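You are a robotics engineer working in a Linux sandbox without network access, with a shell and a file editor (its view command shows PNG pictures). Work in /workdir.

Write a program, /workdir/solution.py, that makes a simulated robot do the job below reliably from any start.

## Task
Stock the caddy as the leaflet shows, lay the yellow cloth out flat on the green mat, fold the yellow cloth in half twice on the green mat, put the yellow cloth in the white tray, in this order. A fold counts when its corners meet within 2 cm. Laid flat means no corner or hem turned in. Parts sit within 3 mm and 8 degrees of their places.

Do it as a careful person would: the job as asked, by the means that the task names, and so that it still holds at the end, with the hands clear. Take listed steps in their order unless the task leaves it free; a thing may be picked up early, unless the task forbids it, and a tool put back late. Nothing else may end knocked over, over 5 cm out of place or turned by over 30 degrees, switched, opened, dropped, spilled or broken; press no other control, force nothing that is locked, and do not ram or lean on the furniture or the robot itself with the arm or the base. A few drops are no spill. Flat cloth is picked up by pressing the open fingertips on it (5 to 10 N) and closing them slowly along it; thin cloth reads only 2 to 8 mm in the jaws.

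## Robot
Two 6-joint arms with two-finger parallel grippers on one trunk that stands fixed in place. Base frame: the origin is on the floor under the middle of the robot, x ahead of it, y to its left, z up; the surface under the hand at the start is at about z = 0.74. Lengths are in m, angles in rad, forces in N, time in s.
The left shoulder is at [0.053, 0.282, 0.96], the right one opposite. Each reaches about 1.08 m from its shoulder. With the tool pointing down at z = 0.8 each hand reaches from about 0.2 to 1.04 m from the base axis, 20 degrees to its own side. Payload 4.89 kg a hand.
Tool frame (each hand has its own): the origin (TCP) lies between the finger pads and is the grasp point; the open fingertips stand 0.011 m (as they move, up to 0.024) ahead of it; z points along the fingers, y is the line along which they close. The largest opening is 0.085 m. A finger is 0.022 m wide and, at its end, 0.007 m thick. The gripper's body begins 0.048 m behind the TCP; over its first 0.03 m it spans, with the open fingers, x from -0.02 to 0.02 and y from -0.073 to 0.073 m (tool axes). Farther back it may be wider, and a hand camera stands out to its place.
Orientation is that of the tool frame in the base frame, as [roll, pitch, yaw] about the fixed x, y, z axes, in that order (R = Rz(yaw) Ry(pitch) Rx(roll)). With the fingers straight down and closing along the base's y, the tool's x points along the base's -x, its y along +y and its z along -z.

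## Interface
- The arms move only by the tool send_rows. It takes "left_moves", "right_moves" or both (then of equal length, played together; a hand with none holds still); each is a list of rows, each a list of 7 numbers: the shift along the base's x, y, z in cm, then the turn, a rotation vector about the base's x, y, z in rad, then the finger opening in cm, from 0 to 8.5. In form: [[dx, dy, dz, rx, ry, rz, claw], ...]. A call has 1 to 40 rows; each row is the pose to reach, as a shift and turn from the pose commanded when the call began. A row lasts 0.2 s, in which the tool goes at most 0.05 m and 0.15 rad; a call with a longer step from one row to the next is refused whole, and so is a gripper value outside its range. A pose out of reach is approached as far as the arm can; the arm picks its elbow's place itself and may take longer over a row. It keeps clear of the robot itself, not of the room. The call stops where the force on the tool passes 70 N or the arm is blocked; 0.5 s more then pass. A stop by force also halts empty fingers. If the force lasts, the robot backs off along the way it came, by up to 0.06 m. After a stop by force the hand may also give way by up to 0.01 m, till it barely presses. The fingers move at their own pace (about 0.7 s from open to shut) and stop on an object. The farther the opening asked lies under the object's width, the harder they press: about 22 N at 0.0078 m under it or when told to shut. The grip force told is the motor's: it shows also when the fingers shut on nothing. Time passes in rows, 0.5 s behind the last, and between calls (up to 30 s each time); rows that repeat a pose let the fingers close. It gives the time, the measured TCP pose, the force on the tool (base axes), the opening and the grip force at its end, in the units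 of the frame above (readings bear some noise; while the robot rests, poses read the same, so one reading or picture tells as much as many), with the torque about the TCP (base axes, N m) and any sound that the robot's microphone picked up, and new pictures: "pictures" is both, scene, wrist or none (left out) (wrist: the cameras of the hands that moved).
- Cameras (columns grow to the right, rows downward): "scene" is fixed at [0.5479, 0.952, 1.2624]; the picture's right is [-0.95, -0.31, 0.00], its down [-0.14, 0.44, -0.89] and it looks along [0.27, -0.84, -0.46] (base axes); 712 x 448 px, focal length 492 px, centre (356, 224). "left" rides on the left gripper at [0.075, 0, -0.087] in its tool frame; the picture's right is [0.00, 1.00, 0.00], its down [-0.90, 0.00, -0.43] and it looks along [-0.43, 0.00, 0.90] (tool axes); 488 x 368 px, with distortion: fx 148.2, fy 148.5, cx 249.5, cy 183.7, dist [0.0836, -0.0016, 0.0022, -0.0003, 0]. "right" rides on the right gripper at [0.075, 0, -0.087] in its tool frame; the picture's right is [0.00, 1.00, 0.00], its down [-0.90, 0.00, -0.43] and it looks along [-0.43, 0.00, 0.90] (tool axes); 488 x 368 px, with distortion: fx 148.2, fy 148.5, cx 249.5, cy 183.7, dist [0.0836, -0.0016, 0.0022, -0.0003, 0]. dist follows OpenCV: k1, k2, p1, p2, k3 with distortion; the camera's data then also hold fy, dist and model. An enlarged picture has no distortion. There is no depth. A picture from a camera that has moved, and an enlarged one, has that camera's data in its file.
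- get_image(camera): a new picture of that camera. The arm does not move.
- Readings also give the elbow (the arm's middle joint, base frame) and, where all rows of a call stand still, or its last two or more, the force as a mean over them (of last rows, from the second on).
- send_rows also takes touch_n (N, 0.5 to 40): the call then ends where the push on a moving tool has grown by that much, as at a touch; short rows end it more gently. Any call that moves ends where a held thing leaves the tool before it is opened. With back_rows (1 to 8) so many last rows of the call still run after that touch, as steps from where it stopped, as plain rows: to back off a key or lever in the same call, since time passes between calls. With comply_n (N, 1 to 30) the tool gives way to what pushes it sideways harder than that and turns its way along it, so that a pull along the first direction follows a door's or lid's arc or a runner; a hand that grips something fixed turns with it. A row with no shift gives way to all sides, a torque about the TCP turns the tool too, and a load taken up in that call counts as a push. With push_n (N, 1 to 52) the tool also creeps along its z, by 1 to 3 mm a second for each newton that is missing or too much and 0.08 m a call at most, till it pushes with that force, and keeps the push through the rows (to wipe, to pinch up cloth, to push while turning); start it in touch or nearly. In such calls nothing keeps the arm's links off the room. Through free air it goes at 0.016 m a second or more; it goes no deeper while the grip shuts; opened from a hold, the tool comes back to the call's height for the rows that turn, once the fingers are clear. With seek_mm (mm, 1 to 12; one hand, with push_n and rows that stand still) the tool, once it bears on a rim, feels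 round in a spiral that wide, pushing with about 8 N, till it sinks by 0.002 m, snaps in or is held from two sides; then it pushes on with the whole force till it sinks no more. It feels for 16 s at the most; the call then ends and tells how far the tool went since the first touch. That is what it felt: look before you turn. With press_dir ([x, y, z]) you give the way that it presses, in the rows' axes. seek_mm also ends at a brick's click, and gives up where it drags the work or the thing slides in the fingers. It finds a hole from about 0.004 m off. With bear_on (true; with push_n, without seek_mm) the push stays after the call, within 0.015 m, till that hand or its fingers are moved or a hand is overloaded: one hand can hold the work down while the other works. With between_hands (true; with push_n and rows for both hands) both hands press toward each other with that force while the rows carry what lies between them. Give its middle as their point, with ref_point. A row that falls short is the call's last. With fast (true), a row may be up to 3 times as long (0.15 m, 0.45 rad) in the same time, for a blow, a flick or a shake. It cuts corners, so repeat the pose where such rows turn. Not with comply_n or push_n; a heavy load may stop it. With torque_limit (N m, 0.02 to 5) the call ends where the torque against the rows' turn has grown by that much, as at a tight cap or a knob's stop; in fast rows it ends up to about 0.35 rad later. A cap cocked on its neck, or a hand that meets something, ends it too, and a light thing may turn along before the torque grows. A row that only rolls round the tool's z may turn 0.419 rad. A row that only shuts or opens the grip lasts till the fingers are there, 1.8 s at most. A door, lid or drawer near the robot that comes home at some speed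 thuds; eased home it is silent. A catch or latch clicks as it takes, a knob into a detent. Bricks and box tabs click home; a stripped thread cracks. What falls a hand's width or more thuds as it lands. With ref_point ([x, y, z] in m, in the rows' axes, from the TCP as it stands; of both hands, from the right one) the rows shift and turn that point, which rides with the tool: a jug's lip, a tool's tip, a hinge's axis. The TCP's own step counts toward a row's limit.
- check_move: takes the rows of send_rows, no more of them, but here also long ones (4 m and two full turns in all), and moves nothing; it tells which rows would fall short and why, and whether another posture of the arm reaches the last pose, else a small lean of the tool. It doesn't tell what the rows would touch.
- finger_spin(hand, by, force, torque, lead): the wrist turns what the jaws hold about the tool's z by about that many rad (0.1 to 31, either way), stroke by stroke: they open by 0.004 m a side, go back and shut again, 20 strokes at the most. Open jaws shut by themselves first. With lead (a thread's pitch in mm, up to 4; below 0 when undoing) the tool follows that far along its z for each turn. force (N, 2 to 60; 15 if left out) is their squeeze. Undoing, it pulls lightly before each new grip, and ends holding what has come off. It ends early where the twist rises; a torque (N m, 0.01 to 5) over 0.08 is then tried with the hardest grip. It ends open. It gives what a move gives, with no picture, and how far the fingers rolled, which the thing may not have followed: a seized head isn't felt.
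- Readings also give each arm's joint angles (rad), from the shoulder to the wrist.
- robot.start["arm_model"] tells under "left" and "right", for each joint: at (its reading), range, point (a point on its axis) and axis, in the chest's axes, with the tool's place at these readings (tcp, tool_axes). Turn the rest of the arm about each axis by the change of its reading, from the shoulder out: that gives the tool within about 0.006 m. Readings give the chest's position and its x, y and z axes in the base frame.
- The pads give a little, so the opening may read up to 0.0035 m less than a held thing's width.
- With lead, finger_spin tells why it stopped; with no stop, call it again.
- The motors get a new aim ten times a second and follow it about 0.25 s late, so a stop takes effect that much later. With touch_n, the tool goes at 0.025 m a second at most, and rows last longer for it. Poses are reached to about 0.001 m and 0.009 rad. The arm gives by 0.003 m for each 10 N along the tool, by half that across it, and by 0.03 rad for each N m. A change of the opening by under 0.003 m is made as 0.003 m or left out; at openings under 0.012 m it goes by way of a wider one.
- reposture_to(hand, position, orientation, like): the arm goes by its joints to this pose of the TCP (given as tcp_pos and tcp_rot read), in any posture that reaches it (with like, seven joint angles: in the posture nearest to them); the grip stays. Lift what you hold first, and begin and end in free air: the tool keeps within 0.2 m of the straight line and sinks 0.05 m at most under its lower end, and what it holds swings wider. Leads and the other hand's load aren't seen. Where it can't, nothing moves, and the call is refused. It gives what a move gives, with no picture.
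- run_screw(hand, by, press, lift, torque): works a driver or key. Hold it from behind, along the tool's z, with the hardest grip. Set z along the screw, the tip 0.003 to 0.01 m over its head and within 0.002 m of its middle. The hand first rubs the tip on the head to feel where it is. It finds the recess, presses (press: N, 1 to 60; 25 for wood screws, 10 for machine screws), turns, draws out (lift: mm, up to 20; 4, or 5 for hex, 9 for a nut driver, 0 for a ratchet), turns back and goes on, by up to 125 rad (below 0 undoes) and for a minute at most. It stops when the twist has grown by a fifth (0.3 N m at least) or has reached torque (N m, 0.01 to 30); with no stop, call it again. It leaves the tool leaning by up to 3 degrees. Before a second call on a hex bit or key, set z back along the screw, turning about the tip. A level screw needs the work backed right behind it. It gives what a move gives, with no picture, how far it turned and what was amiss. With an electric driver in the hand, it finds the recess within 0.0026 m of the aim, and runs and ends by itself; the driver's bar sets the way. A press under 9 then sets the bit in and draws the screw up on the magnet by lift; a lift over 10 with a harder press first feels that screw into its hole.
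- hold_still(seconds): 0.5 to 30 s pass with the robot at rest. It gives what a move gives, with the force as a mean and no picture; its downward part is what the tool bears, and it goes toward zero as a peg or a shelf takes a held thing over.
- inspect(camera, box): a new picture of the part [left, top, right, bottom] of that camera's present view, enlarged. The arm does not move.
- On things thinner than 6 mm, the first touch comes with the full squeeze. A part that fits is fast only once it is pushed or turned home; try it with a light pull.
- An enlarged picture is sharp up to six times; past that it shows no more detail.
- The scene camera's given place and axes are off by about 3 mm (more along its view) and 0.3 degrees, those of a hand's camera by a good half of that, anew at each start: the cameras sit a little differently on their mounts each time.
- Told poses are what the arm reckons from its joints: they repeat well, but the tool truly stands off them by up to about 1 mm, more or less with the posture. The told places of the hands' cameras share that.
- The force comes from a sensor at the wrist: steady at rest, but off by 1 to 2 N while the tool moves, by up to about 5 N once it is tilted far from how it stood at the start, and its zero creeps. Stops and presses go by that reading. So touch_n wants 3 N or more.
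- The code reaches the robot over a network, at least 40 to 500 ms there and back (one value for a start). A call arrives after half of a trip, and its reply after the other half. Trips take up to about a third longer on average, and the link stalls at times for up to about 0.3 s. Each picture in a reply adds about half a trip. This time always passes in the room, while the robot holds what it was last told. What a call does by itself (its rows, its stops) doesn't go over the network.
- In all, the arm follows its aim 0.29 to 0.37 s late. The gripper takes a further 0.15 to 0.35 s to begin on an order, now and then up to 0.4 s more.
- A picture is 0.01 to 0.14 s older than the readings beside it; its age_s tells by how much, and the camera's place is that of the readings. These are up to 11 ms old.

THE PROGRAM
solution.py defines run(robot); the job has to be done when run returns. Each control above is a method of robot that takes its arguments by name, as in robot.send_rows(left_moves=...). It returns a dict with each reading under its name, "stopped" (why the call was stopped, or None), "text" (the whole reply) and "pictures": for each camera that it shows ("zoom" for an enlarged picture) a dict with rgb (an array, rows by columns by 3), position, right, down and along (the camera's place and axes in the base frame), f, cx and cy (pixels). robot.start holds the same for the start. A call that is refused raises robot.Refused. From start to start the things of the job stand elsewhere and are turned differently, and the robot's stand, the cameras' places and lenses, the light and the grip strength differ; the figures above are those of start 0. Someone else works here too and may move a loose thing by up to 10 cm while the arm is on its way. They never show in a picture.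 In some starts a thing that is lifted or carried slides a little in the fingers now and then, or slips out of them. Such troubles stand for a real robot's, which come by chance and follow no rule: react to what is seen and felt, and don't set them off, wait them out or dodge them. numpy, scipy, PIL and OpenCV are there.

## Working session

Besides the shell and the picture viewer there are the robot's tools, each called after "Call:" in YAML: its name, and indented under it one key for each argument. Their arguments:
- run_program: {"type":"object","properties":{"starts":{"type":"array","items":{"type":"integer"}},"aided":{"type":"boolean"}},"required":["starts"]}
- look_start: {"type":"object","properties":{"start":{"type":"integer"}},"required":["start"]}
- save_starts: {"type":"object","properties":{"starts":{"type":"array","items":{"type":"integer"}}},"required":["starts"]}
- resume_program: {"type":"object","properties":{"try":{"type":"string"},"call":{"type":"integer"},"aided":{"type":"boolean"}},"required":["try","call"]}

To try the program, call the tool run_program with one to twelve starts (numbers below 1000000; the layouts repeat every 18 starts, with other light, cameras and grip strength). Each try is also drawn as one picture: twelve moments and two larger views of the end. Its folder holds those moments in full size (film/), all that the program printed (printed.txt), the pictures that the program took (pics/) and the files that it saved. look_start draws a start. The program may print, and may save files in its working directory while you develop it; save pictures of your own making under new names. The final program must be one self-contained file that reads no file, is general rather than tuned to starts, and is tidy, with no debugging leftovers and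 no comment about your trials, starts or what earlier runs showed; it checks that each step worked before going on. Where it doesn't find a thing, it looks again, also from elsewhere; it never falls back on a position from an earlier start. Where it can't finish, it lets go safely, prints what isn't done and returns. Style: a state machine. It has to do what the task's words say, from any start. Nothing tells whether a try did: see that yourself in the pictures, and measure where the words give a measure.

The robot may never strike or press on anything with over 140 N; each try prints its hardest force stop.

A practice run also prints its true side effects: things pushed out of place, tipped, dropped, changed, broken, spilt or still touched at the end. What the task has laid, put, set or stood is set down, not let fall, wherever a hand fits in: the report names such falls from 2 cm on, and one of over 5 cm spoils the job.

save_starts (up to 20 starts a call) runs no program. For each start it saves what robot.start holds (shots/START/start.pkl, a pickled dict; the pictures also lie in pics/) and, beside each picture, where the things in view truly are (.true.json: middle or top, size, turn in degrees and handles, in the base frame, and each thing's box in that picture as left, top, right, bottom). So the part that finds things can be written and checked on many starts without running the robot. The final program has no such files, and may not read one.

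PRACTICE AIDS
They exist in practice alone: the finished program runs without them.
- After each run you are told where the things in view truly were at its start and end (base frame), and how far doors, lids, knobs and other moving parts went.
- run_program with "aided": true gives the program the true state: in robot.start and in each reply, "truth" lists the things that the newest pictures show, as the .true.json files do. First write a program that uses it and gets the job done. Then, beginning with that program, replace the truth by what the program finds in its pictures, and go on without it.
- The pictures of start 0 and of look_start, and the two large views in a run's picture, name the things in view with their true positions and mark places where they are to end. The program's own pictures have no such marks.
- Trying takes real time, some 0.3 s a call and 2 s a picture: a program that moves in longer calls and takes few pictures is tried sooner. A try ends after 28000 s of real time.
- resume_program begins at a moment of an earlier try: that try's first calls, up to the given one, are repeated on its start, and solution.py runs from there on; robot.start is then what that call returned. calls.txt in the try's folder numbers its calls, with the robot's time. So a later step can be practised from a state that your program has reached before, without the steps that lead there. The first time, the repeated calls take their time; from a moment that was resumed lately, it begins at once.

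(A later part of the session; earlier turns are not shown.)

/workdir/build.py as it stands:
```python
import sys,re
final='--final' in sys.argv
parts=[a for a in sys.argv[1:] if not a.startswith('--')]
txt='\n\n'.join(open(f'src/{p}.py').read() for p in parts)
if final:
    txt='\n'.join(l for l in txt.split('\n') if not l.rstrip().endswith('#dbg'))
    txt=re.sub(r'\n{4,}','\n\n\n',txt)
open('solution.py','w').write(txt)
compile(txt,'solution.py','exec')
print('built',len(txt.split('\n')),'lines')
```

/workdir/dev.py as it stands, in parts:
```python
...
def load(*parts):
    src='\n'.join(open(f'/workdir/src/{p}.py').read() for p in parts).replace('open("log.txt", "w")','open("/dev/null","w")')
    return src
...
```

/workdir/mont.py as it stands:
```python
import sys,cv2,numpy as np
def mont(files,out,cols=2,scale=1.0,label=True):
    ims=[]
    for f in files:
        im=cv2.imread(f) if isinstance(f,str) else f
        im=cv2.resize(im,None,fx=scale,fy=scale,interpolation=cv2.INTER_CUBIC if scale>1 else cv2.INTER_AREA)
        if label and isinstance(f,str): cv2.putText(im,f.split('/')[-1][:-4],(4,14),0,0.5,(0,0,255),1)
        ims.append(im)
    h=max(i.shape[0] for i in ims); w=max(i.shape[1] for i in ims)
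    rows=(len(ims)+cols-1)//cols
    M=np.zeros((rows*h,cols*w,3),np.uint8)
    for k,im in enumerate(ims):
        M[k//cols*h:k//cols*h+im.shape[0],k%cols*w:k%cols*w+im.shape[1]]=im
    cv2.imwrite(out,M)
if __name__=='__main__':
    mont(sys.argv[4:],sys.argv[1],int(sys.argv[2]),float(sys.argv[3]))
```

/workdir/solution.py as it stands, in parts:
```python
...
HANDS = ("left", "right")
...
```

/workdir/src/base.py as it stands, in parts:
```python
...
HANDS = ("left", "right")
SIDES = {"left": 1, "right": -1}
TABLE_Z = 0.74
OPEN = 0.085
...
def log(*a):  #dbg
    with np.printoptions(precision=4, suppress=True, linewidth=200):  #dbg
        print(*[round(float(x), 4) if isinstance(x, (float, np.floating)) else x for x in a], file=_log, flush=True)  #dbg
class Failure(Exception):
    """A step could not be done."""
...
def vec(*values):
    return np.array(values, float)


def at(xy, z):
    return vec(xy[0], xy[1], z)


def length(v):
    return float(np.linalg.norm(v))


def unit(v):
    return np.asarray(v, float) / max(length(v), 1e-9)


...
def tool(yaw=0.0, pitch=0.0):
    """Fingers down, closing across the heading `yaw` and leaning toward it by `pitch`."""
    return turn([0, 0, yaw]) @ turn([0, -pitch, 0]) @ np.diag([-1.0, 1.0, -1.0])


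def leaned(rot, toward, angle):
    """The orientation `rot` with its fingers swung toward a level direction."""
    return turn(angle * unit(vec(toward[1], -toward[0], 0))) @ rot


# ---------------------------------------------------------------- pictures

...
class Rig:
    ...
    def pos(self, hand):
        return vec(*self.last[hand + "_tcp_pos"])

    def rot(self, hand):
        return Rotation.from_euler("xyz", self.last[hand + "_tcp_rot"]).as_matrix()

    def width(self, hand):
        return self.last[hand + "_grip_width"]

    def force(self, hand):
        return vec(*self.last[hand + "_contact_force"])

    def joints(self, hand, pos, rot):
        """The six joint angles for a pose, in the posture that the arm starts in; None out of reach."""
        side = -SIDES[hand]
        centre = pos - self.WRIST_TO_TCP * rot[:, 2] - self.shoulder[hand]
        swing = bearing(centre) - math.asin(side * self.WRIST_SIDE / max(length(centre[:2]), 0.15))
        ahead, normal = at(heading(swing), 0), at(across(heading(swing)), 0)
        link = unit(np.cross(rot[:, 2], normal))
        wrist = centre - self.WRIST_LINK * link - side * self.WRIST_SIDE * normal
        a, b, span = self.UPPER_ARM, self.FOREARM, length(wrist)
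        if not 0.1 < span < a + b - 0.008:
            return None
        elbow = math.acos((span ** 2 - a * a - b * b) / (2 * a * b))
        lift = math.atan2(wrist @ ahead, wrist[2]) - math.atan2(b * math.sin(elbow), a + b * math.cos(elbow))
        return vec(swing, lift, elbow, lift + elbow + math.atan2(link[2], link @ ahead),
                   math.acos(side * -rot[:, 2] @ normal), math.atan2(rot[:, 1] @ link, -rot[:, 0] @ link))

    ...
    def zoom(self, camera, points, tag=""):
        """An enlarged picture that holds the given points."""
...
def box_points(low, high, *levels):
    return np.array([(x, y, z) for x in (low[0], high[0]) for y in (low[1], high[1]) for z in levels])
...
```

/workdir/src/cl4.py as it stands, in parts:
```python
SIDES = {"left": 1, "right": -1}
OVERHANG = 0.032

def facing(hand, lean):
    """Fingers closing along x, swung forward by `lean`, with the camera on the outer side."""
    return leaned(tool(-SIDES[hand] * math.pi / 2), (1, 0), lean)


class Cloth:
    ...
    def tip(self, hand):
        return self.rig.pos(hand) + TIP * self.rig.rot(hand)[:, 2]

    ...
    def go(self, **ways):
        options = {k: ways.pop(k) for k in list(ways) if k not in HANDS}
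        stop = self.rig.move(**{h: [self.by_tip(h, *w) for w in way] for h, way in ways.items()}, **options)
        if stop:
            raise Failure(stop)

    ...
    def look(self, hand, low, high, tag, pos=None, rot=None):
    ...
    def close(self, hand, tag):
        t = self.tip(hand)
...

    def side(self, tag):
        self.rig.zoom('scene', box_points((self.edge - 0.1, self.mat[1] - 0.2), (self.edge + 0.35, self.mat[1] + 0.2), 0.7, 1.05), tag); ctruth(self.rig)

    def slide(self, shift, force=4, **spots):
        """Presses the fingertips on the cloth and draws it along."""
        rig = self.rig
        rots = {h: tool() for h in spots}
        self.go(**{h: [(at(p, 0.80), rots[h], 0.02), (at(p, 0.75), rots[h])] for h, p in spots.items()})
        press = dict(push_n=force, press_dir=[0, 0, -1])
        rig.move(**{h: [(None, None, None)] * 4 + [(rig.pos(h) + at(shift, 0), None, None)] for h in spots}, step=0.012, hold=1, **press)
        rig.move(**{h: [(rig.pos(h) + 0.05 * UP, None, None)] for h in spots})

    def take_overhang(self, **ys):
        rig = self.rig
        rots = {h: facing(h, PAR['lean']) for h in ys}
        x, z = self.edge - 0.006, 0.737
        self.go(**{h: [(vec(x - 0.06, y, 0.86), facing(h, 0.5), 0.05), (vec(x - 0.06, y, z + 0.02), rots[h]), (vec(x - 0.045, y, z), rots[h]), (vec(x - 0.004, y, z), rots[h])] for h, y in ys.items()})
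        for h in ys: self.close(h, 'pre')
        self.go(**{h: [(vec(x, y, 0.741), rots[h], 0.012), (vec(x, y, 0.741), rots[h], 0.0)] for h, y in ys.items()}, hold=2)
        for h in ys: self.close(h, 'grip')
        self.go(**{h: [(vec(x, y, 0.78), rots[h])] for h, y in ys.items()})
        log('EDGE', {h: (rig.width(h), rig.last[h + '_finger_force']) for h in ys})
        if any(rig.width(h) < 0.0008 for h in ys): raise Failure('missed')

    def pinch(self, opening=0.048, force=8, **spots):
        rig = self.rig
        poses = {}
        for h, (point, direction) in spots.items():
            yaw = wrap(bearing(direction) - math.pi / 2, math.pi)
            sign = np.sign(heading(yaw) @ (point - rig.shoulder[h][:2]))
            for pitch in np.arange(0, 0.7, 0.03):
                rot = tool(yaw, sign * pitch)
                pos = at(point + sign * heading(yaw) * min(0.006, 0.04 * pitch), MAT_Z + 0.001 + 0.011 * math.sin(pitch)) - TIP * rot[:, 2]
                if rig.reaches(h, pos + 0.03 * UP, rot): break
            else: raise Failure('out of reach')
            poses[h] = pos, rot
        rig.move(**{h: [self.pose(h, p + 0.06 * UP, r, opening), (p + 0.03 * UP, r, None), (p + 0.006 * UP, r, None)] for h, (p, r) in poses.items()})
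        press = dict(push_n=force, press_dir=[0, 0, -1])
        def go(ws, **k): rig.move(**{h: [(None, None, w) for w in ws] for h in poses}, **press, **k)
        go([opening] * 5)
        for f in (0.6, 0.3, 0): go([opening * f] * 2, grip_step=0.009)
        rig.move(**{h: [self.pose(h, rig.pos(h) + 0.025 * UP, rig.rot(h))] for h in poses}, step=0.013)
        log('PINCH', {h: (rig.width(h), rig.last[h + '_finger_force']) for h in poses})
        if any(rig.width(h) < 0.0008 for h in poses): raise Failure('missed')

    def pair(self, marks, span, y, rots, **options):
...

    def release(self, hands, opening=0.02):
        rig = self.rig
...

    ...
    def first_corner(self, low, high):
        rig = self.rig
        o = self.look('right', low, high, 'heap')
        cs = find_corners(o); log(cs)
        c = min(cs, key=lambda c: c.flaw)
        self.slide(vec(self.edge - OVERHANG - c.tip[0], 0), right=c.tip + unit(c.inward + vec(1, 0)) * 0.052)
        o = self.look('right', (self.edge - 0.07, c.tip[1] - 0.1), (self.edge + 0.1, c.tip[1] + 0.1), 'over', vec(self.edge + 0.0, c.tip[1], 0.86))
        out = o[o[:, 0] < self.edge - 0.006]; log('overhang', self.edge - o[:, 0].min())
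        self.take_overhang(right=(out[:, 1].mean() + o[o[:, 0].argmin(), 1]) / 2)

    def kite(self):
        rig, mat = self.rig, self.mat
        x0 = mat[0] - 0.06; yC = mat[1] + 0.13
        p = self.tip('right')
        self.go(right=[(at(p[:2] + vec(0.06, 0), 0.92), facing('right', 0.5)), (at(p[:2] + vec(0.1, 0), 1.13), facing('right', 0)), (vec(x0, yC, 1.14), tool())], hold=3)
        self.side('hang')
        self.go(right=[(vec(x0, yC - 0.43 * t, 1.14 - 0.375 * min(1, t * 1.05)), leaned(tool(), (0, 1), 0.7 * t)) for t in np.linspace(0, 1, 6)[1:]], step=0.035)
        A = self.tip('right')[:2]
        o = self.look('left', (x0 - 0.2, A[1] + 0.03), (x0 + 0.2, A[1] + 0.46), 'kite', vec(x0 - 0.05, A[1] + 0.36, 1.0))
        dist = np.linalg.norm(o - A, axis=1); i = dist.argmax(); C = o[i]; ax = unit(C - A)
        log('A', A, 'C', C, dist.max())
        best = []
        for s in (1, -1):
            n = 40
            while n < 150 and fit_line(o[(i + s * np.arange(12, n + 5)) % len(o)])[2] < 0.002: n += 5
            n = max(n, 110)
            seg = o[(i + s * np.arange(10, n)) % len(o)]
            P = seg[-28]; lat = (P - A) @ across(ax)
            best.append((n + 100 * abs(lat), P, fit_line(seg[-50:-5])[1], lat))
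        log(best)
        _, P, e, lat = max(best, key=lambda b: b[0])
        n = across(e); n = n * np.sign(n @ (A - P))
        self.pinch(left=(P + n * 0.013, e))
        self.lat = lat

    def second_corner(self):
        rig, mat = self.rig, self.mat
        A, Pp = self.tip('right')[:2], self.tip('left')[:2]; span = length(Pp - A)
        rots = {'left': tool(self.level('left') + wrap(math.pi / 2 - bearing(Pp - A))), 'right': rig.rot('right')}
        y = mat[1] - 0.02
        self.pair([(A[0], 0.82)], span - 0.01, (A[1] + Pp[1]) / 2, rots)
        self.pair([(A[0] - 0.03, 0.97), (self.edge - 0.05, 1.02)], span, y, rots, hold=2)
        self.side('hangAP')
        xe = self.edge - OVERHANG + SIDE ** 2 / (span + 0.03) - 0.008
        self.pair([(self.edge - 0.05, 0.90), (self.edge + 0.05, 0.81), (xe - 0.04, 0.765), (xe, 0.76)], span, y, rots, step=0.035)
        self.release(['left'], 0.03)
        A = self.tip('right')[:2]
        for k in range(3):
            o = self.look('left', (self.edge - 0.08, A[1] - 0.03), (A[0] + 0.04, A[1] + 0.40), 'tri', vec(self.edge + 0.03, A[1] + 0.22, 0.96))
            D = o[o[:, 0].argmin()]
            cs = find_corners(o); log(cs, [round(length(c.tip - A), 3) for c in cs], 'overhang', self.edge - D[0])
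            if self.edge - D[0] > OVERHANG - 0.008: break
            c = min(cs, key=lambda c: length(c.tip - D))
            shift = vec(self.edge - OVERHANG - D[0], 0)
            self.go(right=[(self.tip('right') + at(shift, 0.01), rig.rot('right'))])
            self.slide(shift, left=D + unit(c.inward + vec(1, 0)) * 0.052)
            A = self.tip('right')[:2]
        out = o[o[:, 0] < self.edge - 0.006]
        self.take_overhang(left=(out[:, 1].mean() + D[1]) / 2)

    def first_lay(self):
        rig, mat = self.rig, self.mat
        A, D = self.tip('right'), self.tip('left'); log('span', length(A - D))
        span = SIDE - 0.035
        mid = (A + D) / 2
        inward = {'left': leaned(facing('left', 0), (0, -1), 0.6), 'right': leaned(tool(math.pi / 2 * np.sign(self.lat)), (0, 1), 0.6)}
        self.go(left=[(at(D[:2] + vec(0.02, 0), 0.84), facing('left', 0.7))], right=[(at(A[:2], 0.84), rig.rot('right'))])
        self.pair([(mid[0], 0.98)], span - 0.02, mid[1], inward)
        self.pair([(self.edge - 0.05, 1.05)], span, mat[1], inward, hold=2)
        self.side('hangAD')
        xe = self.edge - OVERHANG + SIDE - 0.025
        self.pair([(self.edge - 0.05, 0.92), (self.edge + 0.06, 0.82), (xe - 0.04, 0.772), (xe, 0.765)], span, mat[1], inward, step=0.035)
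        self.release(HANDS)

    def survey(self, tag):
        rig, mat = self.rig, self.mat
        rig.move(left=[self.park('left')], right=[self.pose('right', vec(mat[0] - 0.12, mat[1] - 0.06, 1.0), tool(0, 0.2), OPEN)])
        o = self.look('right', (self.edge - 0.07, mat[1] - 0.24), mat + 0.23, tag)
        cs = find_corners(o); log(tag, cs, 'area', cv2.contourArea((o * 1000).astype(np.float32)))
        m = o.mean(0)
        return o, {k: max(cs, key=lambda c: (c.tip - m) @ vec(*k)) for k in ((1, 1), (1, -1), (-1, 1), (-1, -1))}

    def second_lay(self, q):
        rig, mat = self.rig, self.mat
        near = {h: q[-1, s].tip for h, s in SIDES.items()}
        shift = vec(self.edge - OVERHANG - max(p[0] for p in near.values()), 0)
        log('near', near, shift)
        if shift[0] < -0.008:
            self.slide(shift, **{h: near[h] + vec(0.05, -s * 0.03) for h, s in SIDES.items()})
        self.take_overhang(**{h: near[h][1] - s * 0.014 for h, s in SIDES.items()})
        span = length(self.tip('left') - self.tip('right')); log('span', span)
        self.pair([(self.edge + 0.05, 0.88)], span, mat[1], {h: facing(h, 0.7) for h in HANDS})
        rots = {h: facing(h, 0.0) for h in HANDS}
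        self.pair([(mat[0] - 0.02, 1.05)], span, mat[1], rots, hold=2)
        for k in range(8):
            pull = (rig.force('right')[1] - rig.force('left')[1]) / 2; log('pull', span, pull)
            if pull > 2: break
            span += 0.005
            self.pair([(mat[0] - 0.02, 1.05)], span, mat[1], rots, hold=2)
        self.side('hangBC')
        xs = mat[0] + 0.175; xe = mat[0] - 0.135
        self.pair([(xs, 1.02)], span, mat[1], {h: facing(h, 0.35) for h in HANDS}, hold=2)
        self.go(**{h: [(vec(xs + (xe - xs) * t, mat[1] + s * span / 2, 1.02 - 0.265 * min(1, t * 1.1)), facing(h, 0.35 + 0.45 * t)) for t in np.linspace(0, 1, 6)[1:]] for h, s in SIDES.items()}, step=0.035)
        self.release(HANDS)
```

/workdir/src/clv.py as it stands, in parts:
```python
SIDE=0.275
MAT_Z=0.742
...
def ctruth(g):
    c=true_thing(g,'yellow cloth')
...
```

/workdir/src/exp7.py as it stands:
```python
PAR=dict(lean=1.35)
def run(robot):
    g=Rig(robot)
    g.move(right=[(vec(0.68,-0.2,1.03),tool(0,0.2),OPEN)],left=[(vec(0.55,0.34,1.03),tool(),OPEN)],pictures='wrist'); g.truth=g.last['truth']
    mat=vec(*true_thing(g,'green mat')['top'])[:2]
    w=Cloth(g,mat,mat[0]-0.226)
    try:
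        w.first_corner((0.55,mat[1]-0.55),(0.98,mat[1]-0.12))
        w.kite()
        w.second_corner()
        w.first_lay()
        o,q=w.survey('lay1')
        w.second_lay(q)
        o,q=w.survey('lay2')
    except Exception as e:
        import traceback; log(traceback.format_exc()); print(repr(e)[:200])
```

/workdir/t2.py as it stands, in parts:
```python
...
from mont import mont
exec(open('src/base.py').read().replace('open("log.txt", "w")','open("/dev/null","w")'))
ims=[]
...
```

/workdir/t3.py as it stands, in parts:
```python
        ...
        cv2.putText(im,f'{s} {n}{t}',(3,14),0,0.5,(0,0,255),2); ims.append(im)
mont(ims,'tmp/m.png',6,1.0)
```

```bash
cd /workdir && python3 - <<'EOF'
s=open('src/base.py').read()
s=s.replace("math.acos(side * -rot[:, 2] @ normal)","math.acos(side * rot[:, 2] @ normal)")
s=s.replace('''# ---------------------------------------------------------------- pictures''','''def fingertip(opening):
    """How far the fingertips stand ahead of the TCP at an opening."""
    return 0.024 - 0.057 + math.sqrt(0.057 ** 2 - (opening / 2 - 0.007) ** 2)


# ---------------------------------------------------------------- pictures''')
open('src/base.py','w').write(s)
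s=open('src/cl4.py').read()
s=s.replace('SIDES = {"left": 1, "right": -1}\n','')
a=s.index("    def take_overhang"); b=s.index("    def pinch(")
s=s[:a]+'''    def take_overhang(self, **ys):
        rig = self.rig
        lean = PAR['lean']
        ahead, above = vec(math.sin(lean), 0, -math.cos(lean)), vec(math.cos(lean), 0, math.sin(lean))
        def lower_finger(h, gap, z, opening):
            return vec(self.edge - gap, ys[h], z) + above * opening / 2 - ahead * fingertip(opening), facing(h, lean), opening
        def move(*marks, **options):
            stop = rig.move(**{h: [lower_finger(h, *m) for m in marks] for h in ys}, **options)
            if stop: raise Failure(stop)
        self.go(**{h: [(vec(self.edge - 0.02, y, 0.85), facing(h, 0.5), 0.06)] for h, y in ys.items()})
        move((0.04, 0.76, 0.06), (0.045, 0.705, 0.06), (0.007, 0.705, 0.06))
        for h in ys: self.close(h, 'pre')
        move((0.007, 0.740, 0.055), step=0.012, hold=1)
        move((0.007, 0.741, 0.03), (0.007, 0.741, 0.012), (0.007, 0.741, 0.0), hold=2)
        for h in ys: self.close(h, 'grip')
        move((0.007, 0.78, 0.0))
        log('EDGE', {h: (rig.width(h), rig.last[h + '_finger_force']) for h in ys})
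        if any(rig.width(h) < 0.0008 for h in ys): raise Failure('missed')

'''+s[b:]
s=s.replace('''    def slide(self, shift, force=4, **spots):''','''    def slide(self, *shifts, force=4, **spots):''')
s=s.replace("[(rig.pos(h) + at(shift, 0), None, None)] for h in spots}, step=0.012","[(rig.pos(h) + at(shift, 0), None, None) for shift in shifts] for h in spots}, step=0.015")
s=s.replace('''        self.slide(vec(self.edge - OVERHANG - c.tip[0], 0), right=c.tip + unit(c.inward + vec(1, 0)) * 0.052)
        o = self.look('right', (self.edge - 0.07, c.tip[1] - 0.1), (self.edge + 0.1, c.tip[1] + 0.1), 'over', vec(self.edge + 0.0, c.tip[1], 0.86))''',
'''        y = max(c.tip[1], -0.25)
        self.slide(vec(self.edge - c.tip[0], y - c.tip[1]), vec(self.edge - OVERHANG - c.tip[0], y - c.tip[1]), right=c.tip + unit(c.inward + vec(1, 0)) * 0.052)
        o = self.look('right', (self.edge - 0.07, y - 0.1), (self.edge + 0.1, y + 0.1), 'over', vec(self.edge + 0.03, y, 0.88))''')
s=s.replace("OVERHANG = 0.032","OVERHANG = 0.03")
open('src/cl4.py','w').write(s)
EOF
sed -i 's/lean=1.35/lean=1.1/' src/exp7.py; python3 build.py base clv cl4 exp7
```

```text
built 545 lines
```

Call:
run_program:
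  starts: [0,1,9]
  aided: true

```text
start 0: the program ran to its end; ended at 118 s after 69 calls; force stops 0; side effects: none; picture: runs/010_start0/film.png
truly, at the start (base frame, m): air blower middle [0.714, 0.305, 0.802], turned -87.0 degrees; acetone dropper middle [0.736, 0.206, 0.785], turned 82.0 degrees; alcohol dropper middle [0.827, 0.185, 0.785], turned 103.0 degrees; swab tube middle [0.786, 0.275, 0.787], turned 131.0 degrees; inspection loupe middle [0.674, 0.237, 0.763], turned -80.0 degrees; lens tissue pack middle [0.709, 0.521, 0.771], turned 114.0 degrees; finger cot tub middle [0.777, 0.381, 0.765], turned -3.0 degrees; lens brush middle [0.696, 0.436, 0.786], turned -100.0 degrees; yellow cloth middle [0.731, -0.386, 0.759], its own corners [[0.697, -0.3, 0.741], [0.743, -0.351, 0.741], [0.735, -0.356, 0.778], [0.627, -0.472, 0.741]], 29% lying open; green mat top [0.82, -0.02, 0.742], turned -90.0 degrees; white tray top [0.999, -0.338, 0.744], turned -70.0 degrees; white tray middle [0.999, -0.338, 0.752], turned -70.0 degrees; cleaning caddy middle [0.89, 0.34, 0.754], turned -90.0 degrees
truly, at the end (base frame, m): air blower middle [0.714, 0.305, 0.802], turned -87.0 degrees; acetone dropper middle [0.736, 0.206, 0.785], turned 82.0 degrees; alcohol dropper middle [0.827, 0.185, 0.785], turned 103.0 degrees; swab tube middle [0.786, 0.275, 0.787], turned 131.0 degrees; inspection loupe middle [0.674, 0.237, 0.763], turned -80.0 degrees; lens tissue pack middle [0.709, 0.521, 0.771], turned 114.0 degrees; finger cot tub middle [0.777, 0.381, 0.765], turned -3.0 degrees; lens brush middle [0.696, 0.436, 0.786], turned -100.0 degrees; yellow cloth middle [0.682, -0.031, 0.738], its own corners [[0.801, 0.108,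 0.743], [0.607, 0.083, 0.655], [0.581, -0.196, 0.733], [0.817, -0.139, 0.743]], 70% lying open; green mat top [0.82, -0.02, 0.742], turned -90.0 degrees; white tray top [0.999, -0.338, 0.744], turned -70.0 degrees; cleaning caddy middle [0.89, 0.34, 0.754], turned -90.0 degrees
Failure('missed')

start 1: the program ran to its end; ended at 131 s after 71 calls; force stops 0; side effects: none; picture: runs/010_start1/film.png
truly, at the start (base frame, m): air blower middle [0.829, 0.534, 0.802], turned 78.0 degrees; acetone dropper middle [0.76, 0.582, 0.785], turned 126.0 degrees; alcohol dropper middle [0.748, 0.435, 0.785], turned -114.0 degrees; swab tube middle [0.816, 0.217, 0.787], turned 15.0 degrees; inspection loupe middle [0.782, 0.289, 0.763], turned -80.0 degrees; lens tissue pack middle [0.706, 0.213, 0.771], turned -151.0 degrees; finger cot tub middle [0.784, 0.362, 0.765], turned 28.0 degrees; lens brush middle [0.805, 0.416, 0.786], turned -81.0 degrees; yellow cloth middle [0.774, -0.375, 0.757], its own corners [[0.737, -0.29, 0.75], [0.803, -0.334, 0.741], [0.824, -0.336, 0.752], [0.682, -0.425, 0.741]], 24% lying open; white tray top [1.061, -0.327, 0.744], turned -83.0 degrees
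truly, at the end (base frame, m): air blower middle [0.829, 0.534, 0.802], turned 78.0 degrees; acetone dropper middle [0.76, 0.582, 0.785], turned 126.0 degrees; alcohol dropper middle [0.748, 0.435, 0.785], turned -114.0 degrees; swab tube middle [0.865, 0.204, 0.753], turned -112.0 degrees; inspection loupe middle [0.782, 0.289, 0.763], turned -80.0 degrees; lens tissue pack middle [0.706, 0.213, 0.771], turned -151.0 degrees; finger cot tub middle [0.784, 0.362, 0.765], turned 28.0 degrees; lens brush middle [0.805, 0.416, 0.786], turned -81.0 degrees; yellow cloth middle [0.777, -0.022, 0.746], its own corners [[0.896, 0.101, 0.743], [0.631, 0.062, 0.702], [0.764, 0.06, 0.743], [0.878, -0.17, 0.759]], 57% lying open; green mat top [0.87, -0.02, 0.742], turned -90.0 degrees; white tray top [1.061, -0.327, 0.744], turned -83.0 degrees; cleaning caddy middle [0.94, 0.34, 0.754], turned -90.0 degrees
Failure('stopped in row 1 (left hand): the arm was blocked (hand on the other arm); the commanded pose is now the measured one')

start 9: the program ran to its end; ended at 54 s after 27 calls; force stops 0; side effects: optics cloth is still touched; picture: runs/010_start9/film.png
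truly, at the start (base frame, m): air blower middle [0.709, 0.272, 0.802], turned 57.0 degrees; acetone dropper middle [0.805, 0.45, 0.785], turned -109.0 degrees; alcohol dropper middle [0.752, 0.354, 0.785], turned 64.0 degrees; swab tube middle [0.7, 0.594, 0.787], turned 168.0 degrees; inspection loupe middle [0.832, 0.269, 0.763], turned 149.0 degrees; lens tissue pack middle [0.827, 0.598, 0.771], turned 101.0 degrees; finger cot tub middle [0.727, 0.415, 0.765], turned 109.0 degrees; lens brush middle [0.819, 0.521, 0.786], turned -87.0 degrees; yellow cloth middle [0.787, -0.271, 0.758], its own corners [[0.751, -0.176, 0.741], [0.821, -0.203, 0.743], [0.835, -0.226, 0.755], [0.692, -0.365, 0.741]], 26% lying open; green mat top [0.87, 0.03, 0.742], turned -90.0 degrees; white tray top [1.056, -0.307, 0.744], turned -88.0 degrees
truly, at the end (base frame, m): air blower middle [0.709, 0.272, 0.802], turned 57.0 degrees; acetone dropper middle [0.805, 0.45, 0.785], turned -109.0 degrees; alcohol dropper middle [0.752, 0.354, 0.785], turned 64.0 degrees; swab tube middle [0.7, 0.594, 0.787], turned 168.0 degrees; inspection loupe middle [0.832, 0.269, 0.763], turned 149.0 degrees; lens tissue pack middle [0.827, 0.598, 0.771], turned 101.0 degrees; finger cot tub middle [0.727, 0.415, 0.765], turned 109.0 degrees; lens brush middle [0.819, 0.521, 0.786], turned -87.0 degrees; yellow cloth middle [0.803, -0.084, 0.758], its own corners [[0.894, -0.013, 0.743], [0.818, 0.074, 0.749], [0.716, -0.025, 0.743], [0.81, -0.265, 0.774]], 48% lying open; green mat top [0.87, 0.03, 0.742], turned -90.0 degrees; white tray top [1.056, -0.307, 0.744], turned -88.0 degrees; white tray middle [1.056, -0.307, 0.752], turned -88.0 degrees; cleaning caddy middle [0.94, 0.39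, 0.754], turned -90.0 degrees; leaflet middle [1.203, 0.294, 0.873], turned -91.0 degrees
Failure('stopped in row 2 (right hand): the arm was blocked; the commanded pose is now the measured one')
```

```bash
cd /workdir; cat > zz.py <<'EOF'
# zz.py run cols width starts(comma) tags(comma|all)
import sys,glob,pickle,cv2,numpy as np
from mont import mont
run,cols,W=sys.argv[1],int(sys.argv[2]),int(sys.argv[3]); ims=[]
tags=sys.argv[5].split(',') if len(sys.argv)>5 else None
for s in sys.argv[4].split(','):
    for f in sorted(glob.glob(f'runs/{run}_start{s}/z*.pkl')):
        tag=f.split('/')[-1][5:-4]
        if tags and tag not in tags: continue
        im=pickle.load(open(f,'rb'))['pic']['rgb'][:,:,::-1].copy()
        if im.shape[1]>500: im=im[:,62:650]
        im=cv2.resize(im,(W,int(W*0.762)),interpolation=cv2.INTER_AREA)
        cv2.putText(im,f"{s} {f.split('/')[-1][1:-4]}",(3,14),0,0.5,(0,0,255),2); ims.append(im)
mont(ims,'tmp/m.png',cols,1.0)
EOF
for s in 0 1 9; do echo "== $s"; grep "EDGE\|overhang [0-9-]\|PINCH\|span\|out of reach\|stopped\|leant" runs/010_start$s/log.txt | grep -v "File\|self\." | sed 's/.*\] overhang/overhang/' | cut -c1-330; done; python3 zz.py 010 6 270 0,1
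```

```text
== 0
overhang 0.0234
EDGE {'right': (0.002, 21.3)}
PINCH {'left': (0.0024, 20.8)}
overhang 0.0189
overhang 0.0249
EDGE {'left': (0.002, 22.1)}
span 0.2276
EDGE {'left': (0.0, 17.5), 'right': (0.0, 17.8)}
== 1
overhang 0.0266
EDGE {'right': (0.0019, 33.6)}
PINCH {'left': (0.0022, 33.7)}
overhang 0.0186
overhang 0.0198
overhang 0.0196
EDGE {'left': (0.0015, 33.8)}
span 0.2124
  #68 t=126.3 l:[0.6724, 0.0703, 0.8328] F[-34.5, 19.0, -7.7] w0.0178 g0.0 r:[0.6901, -0.0206, 0.8298] F[35.2, -20.7, 8.3] w0.0192 g0.0 left hand out of reach, approached as far as the arm can: row 9 (row 9: the arm would meet the other arm; short by 0.031 m and 0.0 rad)
  #71 t=130.5 l:[0.6429, 0.0701, 0.8709] F[-2.2, 0.9, 0.2] w0.0229 g0.1 r:[0.6597, -0.0209, 0.8684] F[1.8, -2.0, 0.8] w0.0229 g0.1 left hand out of reach, approached as far as the arm can: row 1 (row 1: the arm would meet the other arm; short by 0.001 m and 0.07 rad) right hand out of reach, approached as far as the arm can: row
<run_path>.Failure: stopped in row 1 (left hand): the arm was blocked (hand on the other arm); the commanded pose is now the measured one
== 9
overhang 0.0294
EDGE {'right': (0.002, 42.1)}
  #18 t=35.1 r:[0.8098, -0.279, 0.7861] F[1.6, 1.4, -0.6] w0.002 g41.5 the right forearm leant on something, up to 46 N hardest press of base, trunk or arm so far: 45 N
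  #19 t=38.4 l:[0.7603, 0.0956, 1.0011] F[0.1, -0.6, 0.9] w0.0851 g0.0 the right forearm leant on something, up to 48 N hardest press of base, trunk or arm so far: 48 N
  #21 t=40.9 l:[0.8469, 0.0296, 0.7721] F[0.2, -0.6, 1.3] w0.0479 g0.2 the right forearm leant on something, up to 46 N hardest press of base, trunk or arm so far: 48 N
  #22 t=42.8 l:[0.8469, 0.0299, 0.7656] F[-1.1, 0.1, 5.3] w0.0485 g0.8 the right forearm leant on something, up to 44 N hardest press of base, trunk or arm so far: 48 N
  #23 t=45.2 l:[0.8475, 0.0287, 0.7672] F[1.0, -0.7, 8.0] w0.0277 g1.3 the right forearm leant on something, up to 44 N hardest press of base, trunk or arm so far: 48 N
  #24 t=47.0 l:[0.8476, 0.0285, 0.7681] F[1.1, -1.5, 8.5] w0.0129 g5.3 the right forearm leant on something, up to 44 N hardest press of base, trunk or arm so far: 48 N
  #25 t=51.7 l:[0.847, 0.0273, 0.7712] F[0.0, -4.0, 8.2] w0.0026 g42.4 the right forearm leant on something, up to 45 N hardest press of base, trunk or arm so far: 48 N
  #26 t=52.9 l:[0.8464, 0.0297, 0.7914] F[-0.4, -0.2, 0.1] w0.0026 g41.6 the right forearm leant on something, up to 45 N hardest press of base, trunk or arm so far: 48 N
PINCH {'left': (0.0026, 41.6)}
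  #27 t=54.0 l:[0.8396, 0.0281, 0.8032] F[1.4, 0.4, 1.3] w0.0026 g42.1 r:[0.8075, -0.2784, 0.7882] F[1.4, -0.2, -0.3] w0.002 g41.9 the right forearm leant on something, up to 66 N hardest press of base, trunk or arm so far: 60 N stops so far: 1 stopped in row 2 (right hand): the arm was blocked; the commanded pose is now the mea
<run_path>.Failure: stopped in row 2 (right hand): the arm was blocked; the commanded pose is now the measured one
```

View /workdir/tmp/m.png

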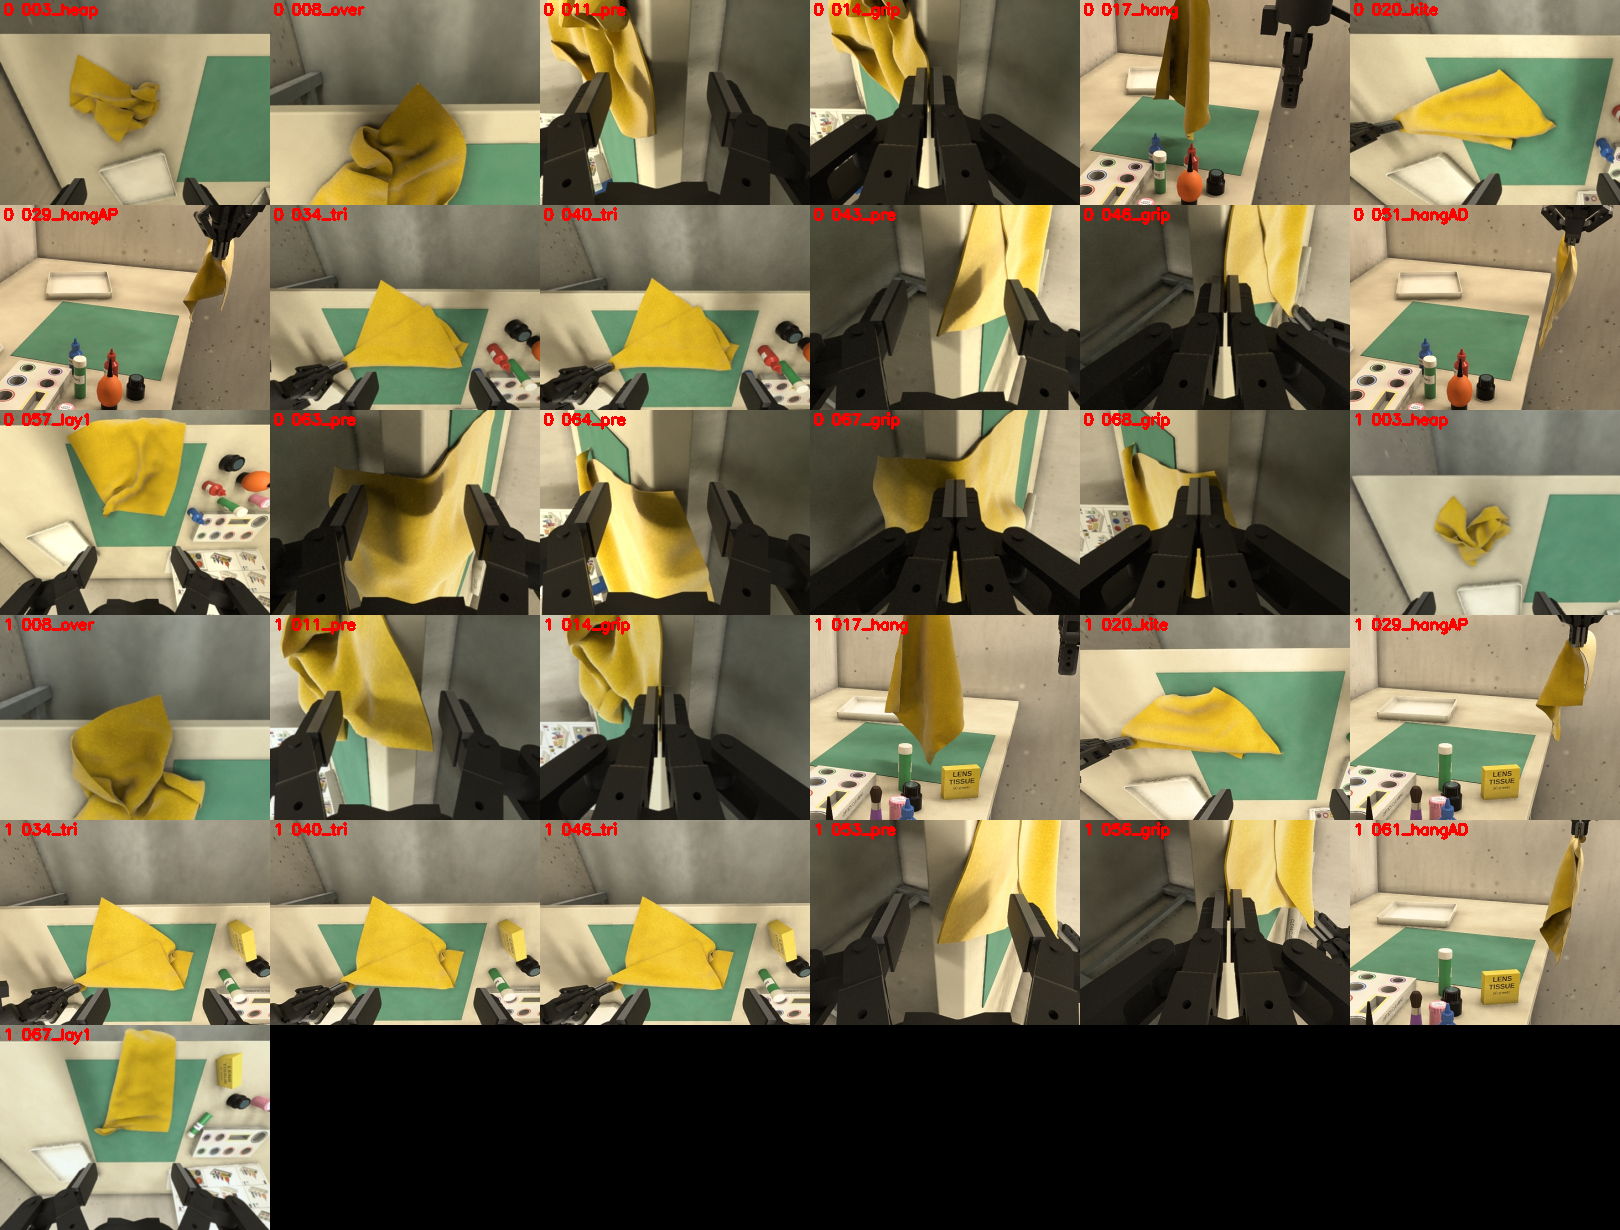

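```bash
cd /workdir && for s in 0 1; do grep -A1 "zoom .* \(kite\|hangAP\|tri\|hangAD\|lay1\)" runs/010_start$s/log.txt | grep -v "^--" | paste - - | cut -c1-200; grep "^\[(np" runs/010_start$s/log.txt | cut -c1-400; done; python3 zz.py 010 4 420 0,1 kite,hangAD,lay1,hangAP; grep -n "^  #4[7-9]\|^  #5[0-3]" runs/010_start0/log.txt | cut -c1-220
```

```text
  #20 zoom left kite	   cloth [[0.836, -0.067, 0.743], [0.775, 0.056, 0.743], [0.744, -0.068, 0.743], [0.762, -0.333, 0.78]] 0.51 0.791
  #29 zoom scene hangAP	   cloth [[0.584, -0.049, 0.797], [0.525, 0.09, 0.937], [0.521, 0.024, 0.867], [0.545, -0.209, 1.035]] 0.29 1.035
  #34 zoom left tri	   cloth [[0.573, -0.062, 0.742], [0.72, 0.138, 0.744], [0.619, 0.032, 0.746], [0.779, -0.209, 0.776]] 0.52 0.776
  #40 zoom left tri	   cloth [[0.568, -0.06, 0.739], [0.72, 0.138, 0.744], [0.617, 0.032, 0.746], [0.768, -0.209, 0.786]] 0.52 0.786
  #51 zoom scene hangAD	   cloth [[0.543, 0.11, 1.069], [0.585, 0.099, 0.777], [0.526, -0.17, 0.833], [0.543, -0.149, 1.067]] 0.16 1.069
  #57 zoom right lay1	   cloth [[0.846, 0.086, 0.743], [0.598, 0.092, 0.698], [0.616, -0.194, 0.744], [0.843, -0.125, 0.759]] 0.74 0.773
[(np.float64(115.90654620455136), array([0.7126, 0.    ]), array([-0.7502, -0.6612]), np.float64(0.05906546204551358)), (np.float64(113.70423177754441), array([ 0.808 , -0.0204]), array([ 0.1523, -0.9883]), np.float64(-0.037042317775444124))]
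  #20 zoom left kite	   cloth [[0.86, -0.057, 0.743], [0.853, 0.046, 0.757], [0.772, -0.111, 0.743], [0.829, -0.331, 0.78]] 0.46 0.785
  #29 zoom scene hangAP	   cloth [[0.614, -0.047, 0.78], [0.573, 0.093, 0.905], [0.577, 0.029, 0.901], [0.613, -0.196, 1.035]] 0.25 1.035
  #34 zoom left tri	   cloth [[0.626, -0.07, 0.742], [0.749, 0.125, 0.747], [0.711, 0.037, 0.75], [0.861, -0.196, 0.775]] 0.55 0.775
  #40 zoom left tri	   cloth [[0.625, -0.069, 0.742], [0.748, 0.125, 0.747], [0.711, 0.037, 0.749], [0.85, -0.196, 0.786]] 0.54 0.786
  #46 zoom left tri	   cloth [[0.625, -0.069, 0.742], [0.749, 0.125, 0.746], [0.711, 0.037, 0.749], [0.84, -0.196, 0.795]] 0.54 0.795
  #61 zoom scene hangAD	   cloth [[0.594, 0.114, 1.066], [0.615, 0.077, 0.775], [0.588, 0.057, 0.94], [0.593, -0.135, 1.075]] 0.13 1.075
  #67 zoom right lay1	   cloth [[0.896, 0.101, 0.743], [0.631, 0.062, 0.702], [0.764, 0.06, 0.743], [0.878, -0.17, 0.759]] 0.57 0.776
[(np.float64(159.13019313114208), array([ 0.7599, -0.0237]), array([-0.8172, -0.5763]), np.float64(0.09130193131142092)), (np.float64(110.81250394835047), array([ 0.8584, -0.0373]), array([-0.0089, -1.    ]), np.float64(-0.00812503948350461))]
66:  #47 t=83.8 l:[0.5654, -0.057, 0.7872] F[1.9, 2.0, 1.2] w0.002 g22.1
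69:  #48 t=85.3 l:[0.5916, -0.0575, 0.858] F[1.9, 1.4, 0.0] w0.002 g22.0 r:[0.7658, -0.212, 0.8579] F[0.4, 1.5, -2.9] w0.0015 g21.0
70:  #49 t=88.6 l:[0.6761, -0.0033, 0.9998] F[-0.9, -0.8, 2.4] w0.002 g21.7 r:[0.6761, -0.2507, 0.9998] F[0.2, 2.5, -2.7] w0.0015 g21.0
71:  #50 t=90.7 l:[0.5433, 0.113, 1.0694] F[-0.7, -2.6, 2.2] w0.002 g21.9 r:[0.5434, -0.1522, 1.0691] F[0.2, 3.2, -2.3] w0.0015 g21.3
72:  #51 zoom scene hangAD
74:  #52 t=94.5 l:[0.814, 0.1131, 0.7828] F[-0.6, -3.3, 3.1] w0.002 g21.3 r:[0.8139, -0.1533, 0.7834] F[0.3, 4.0, -2.0] w0.0015 g20.9
75:  #53 t=96.0 l:[0.8138, 0.1139, 0.7844] F[-0.8, -0.9, 2.2] w0.02 g0.0 r:[0.8142, -0.1545, 0.7844] F[0.5, 1.3, -2.4] w0.0196 g0.1
```

View /workdir/tmp/m.png

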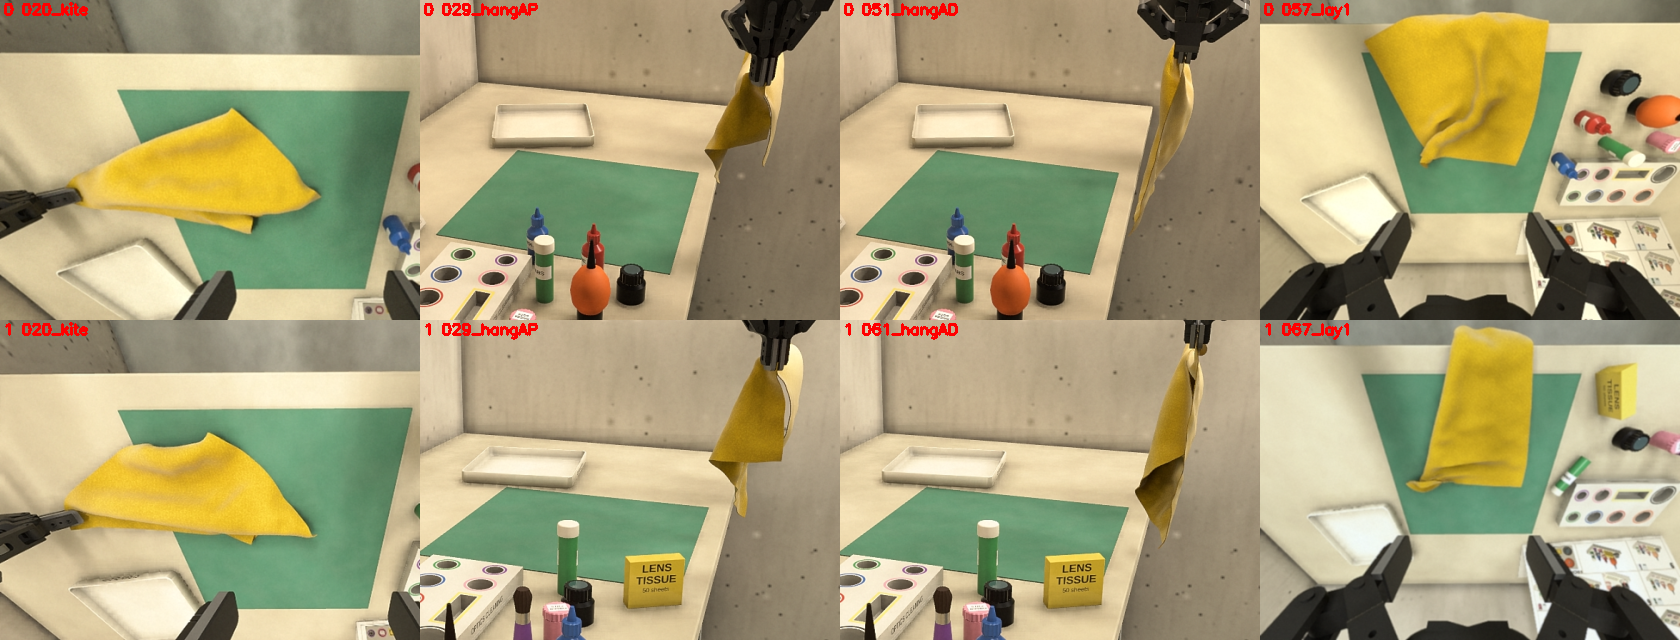

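```bash
cd /workdir && python3 - <<'EOF'
s=open('src/clv.py').read().replace('SIDE=0.275','SIDE=0.295'); open('src/clv.py','w').write(s)
s=open('src/cl4.py').read()
s=s.replace("leaned(tool(), (0, 1), 0.7 * t)","leaned(tool(), (0, 1), 0.4 * t)")
s=s.replace("        self.side('hang')\n","        self.side('hang'); self.wide('right','A1')\n")
s=s.replace("        self.side('hangAP')\n","        self.side('hangAP'); self.wide('right','A2')\n")
s=s.replace('''    def side(self, tag):''','''    def wide(self, hand, tag):
        t = self.tip(hand)
        self.rig.zoom(hand, box_points(t[:2] - 0.05, t[:2] + 0.05, t[2] - 0.2, t[2] + 0.01), tag); ctruth(self.rig)

    def side(self, tag):''')
s=s.replace("1.14 - 0.375 * min","1.15 - 0.385 * min").replace("vec(x0, yC, 1.14)","vec(x0, yC, 1.16)")
s=s.replace("if self.edge - D[0] > OVERHANG - 0.008: break","if self.edge - D[0] > 0.016: break")
s=s.replace("xe = self.edge - OVERHANG + SIDE ** 2 / (span + 0.03) - 0.008","xe = self.edge - OVERHANG + SIDE ** 2 / (span + 0.03) - 0.03; log('xe',xe,span)")
a=s.index("    def first_lay"); b=s.index("    def survey")
s=s[:a]+'''    def first_lay(self):
        rig, mat = self.rig, self.mat
        A, D = self.tip('right'), self.tip('left'); log('span', length(A - D))
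        span = 0.245
        mid = (A + D) / 2
        def rots(yaw): return {'left': leaned(facing('left', 0), (0, -1), 0.2), 'right': leaned(tool(yaw), (0, 1), 0.4)}
        self.go(left=[(at(D[:2] + vec(0.02, 0), 0.84), facing('left', 0.7))], right=[(at(A[:2], 0.84), rig.rot('right'))])
        y = mat[1] - 0.03
        self.pair([(mid[0], 1.0), (mid[0], 1.08)], span - 0.06, y, rots(0), hold=3)
        zero = rig.force('left')[1]
        scan = {}
        for yaw in (0, 0.8, 1.57, 2.3, 1.57, 0.8, 0, -0.8, -1.57, -2.3):
            self.pair([(mid[0], 1.08)], span, y, rots(yaw), hold=3)
            scan[yaw] = round(zero - rig.force('left')[1], 2); log('SCAN', yaw, scan[yaw])
            if abs(yaw) == 1.57: self.wide('left', 'D%d' % np.sign(yaw))
        yaw = 1.57 if scan[1.57] + scan[2.3] + scan[0.8] < scan[-1.57] + scan[-2.3] + scan[-0.8] else -1.57
        log('YAW', yaw, 'lat', self.lat)
        self.pair([(mid[0], 1.08)], span, y, rots(0))
        for k in range(8):
            self.pair([(mid[0], 1.08)], span, y, rots(yaw), hold=3)
            pull = zero - rig.force('left')[1]; log('pull', span, pull)
            if pull > 1.5: break
            span += 0.007
        inward = rots(yaw)
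        self.pair([(self.edge - 0.05, 1.07)], span, y, inward, hold=2)
        self.side('hangAD')
        xe = self.edge - OVERHANG + SIDE - 0.025
        self.pair([(self.edge - 0.05, 0.92), (self.edge + 0.06, 0.82), (xe - 0.04, 0.772), (xe, 0.765)], span, y, inward, step=0.035)
        self.release(HANDS)

'''+s[b:]
s=s.replace("        log('near', near, shift)\n","        log('near', near, shift)\n        if not 0.26 < length(near['left'] - near['right']) < 0.32: raise Failure('no hem')\n")
s=s.replace("xs = mat[0] + 0.175; xe = mat[0] - 0.135","xs = mat[0] + 0.175; xe = mat[0] - 0.14").replace("(xs, 1.02)","(xs, 1.035)").replace("1.02 - 0.265 * min","1.035 - 0.28 * min").replace("mat[0] - 0.02, 1.05","mat[0] - 0.02, 1.07")
open('src/cl4.py','w').write(s)
EOF
python3 build.py base clv cl4 exp7
```

```text
built 566 lines
```

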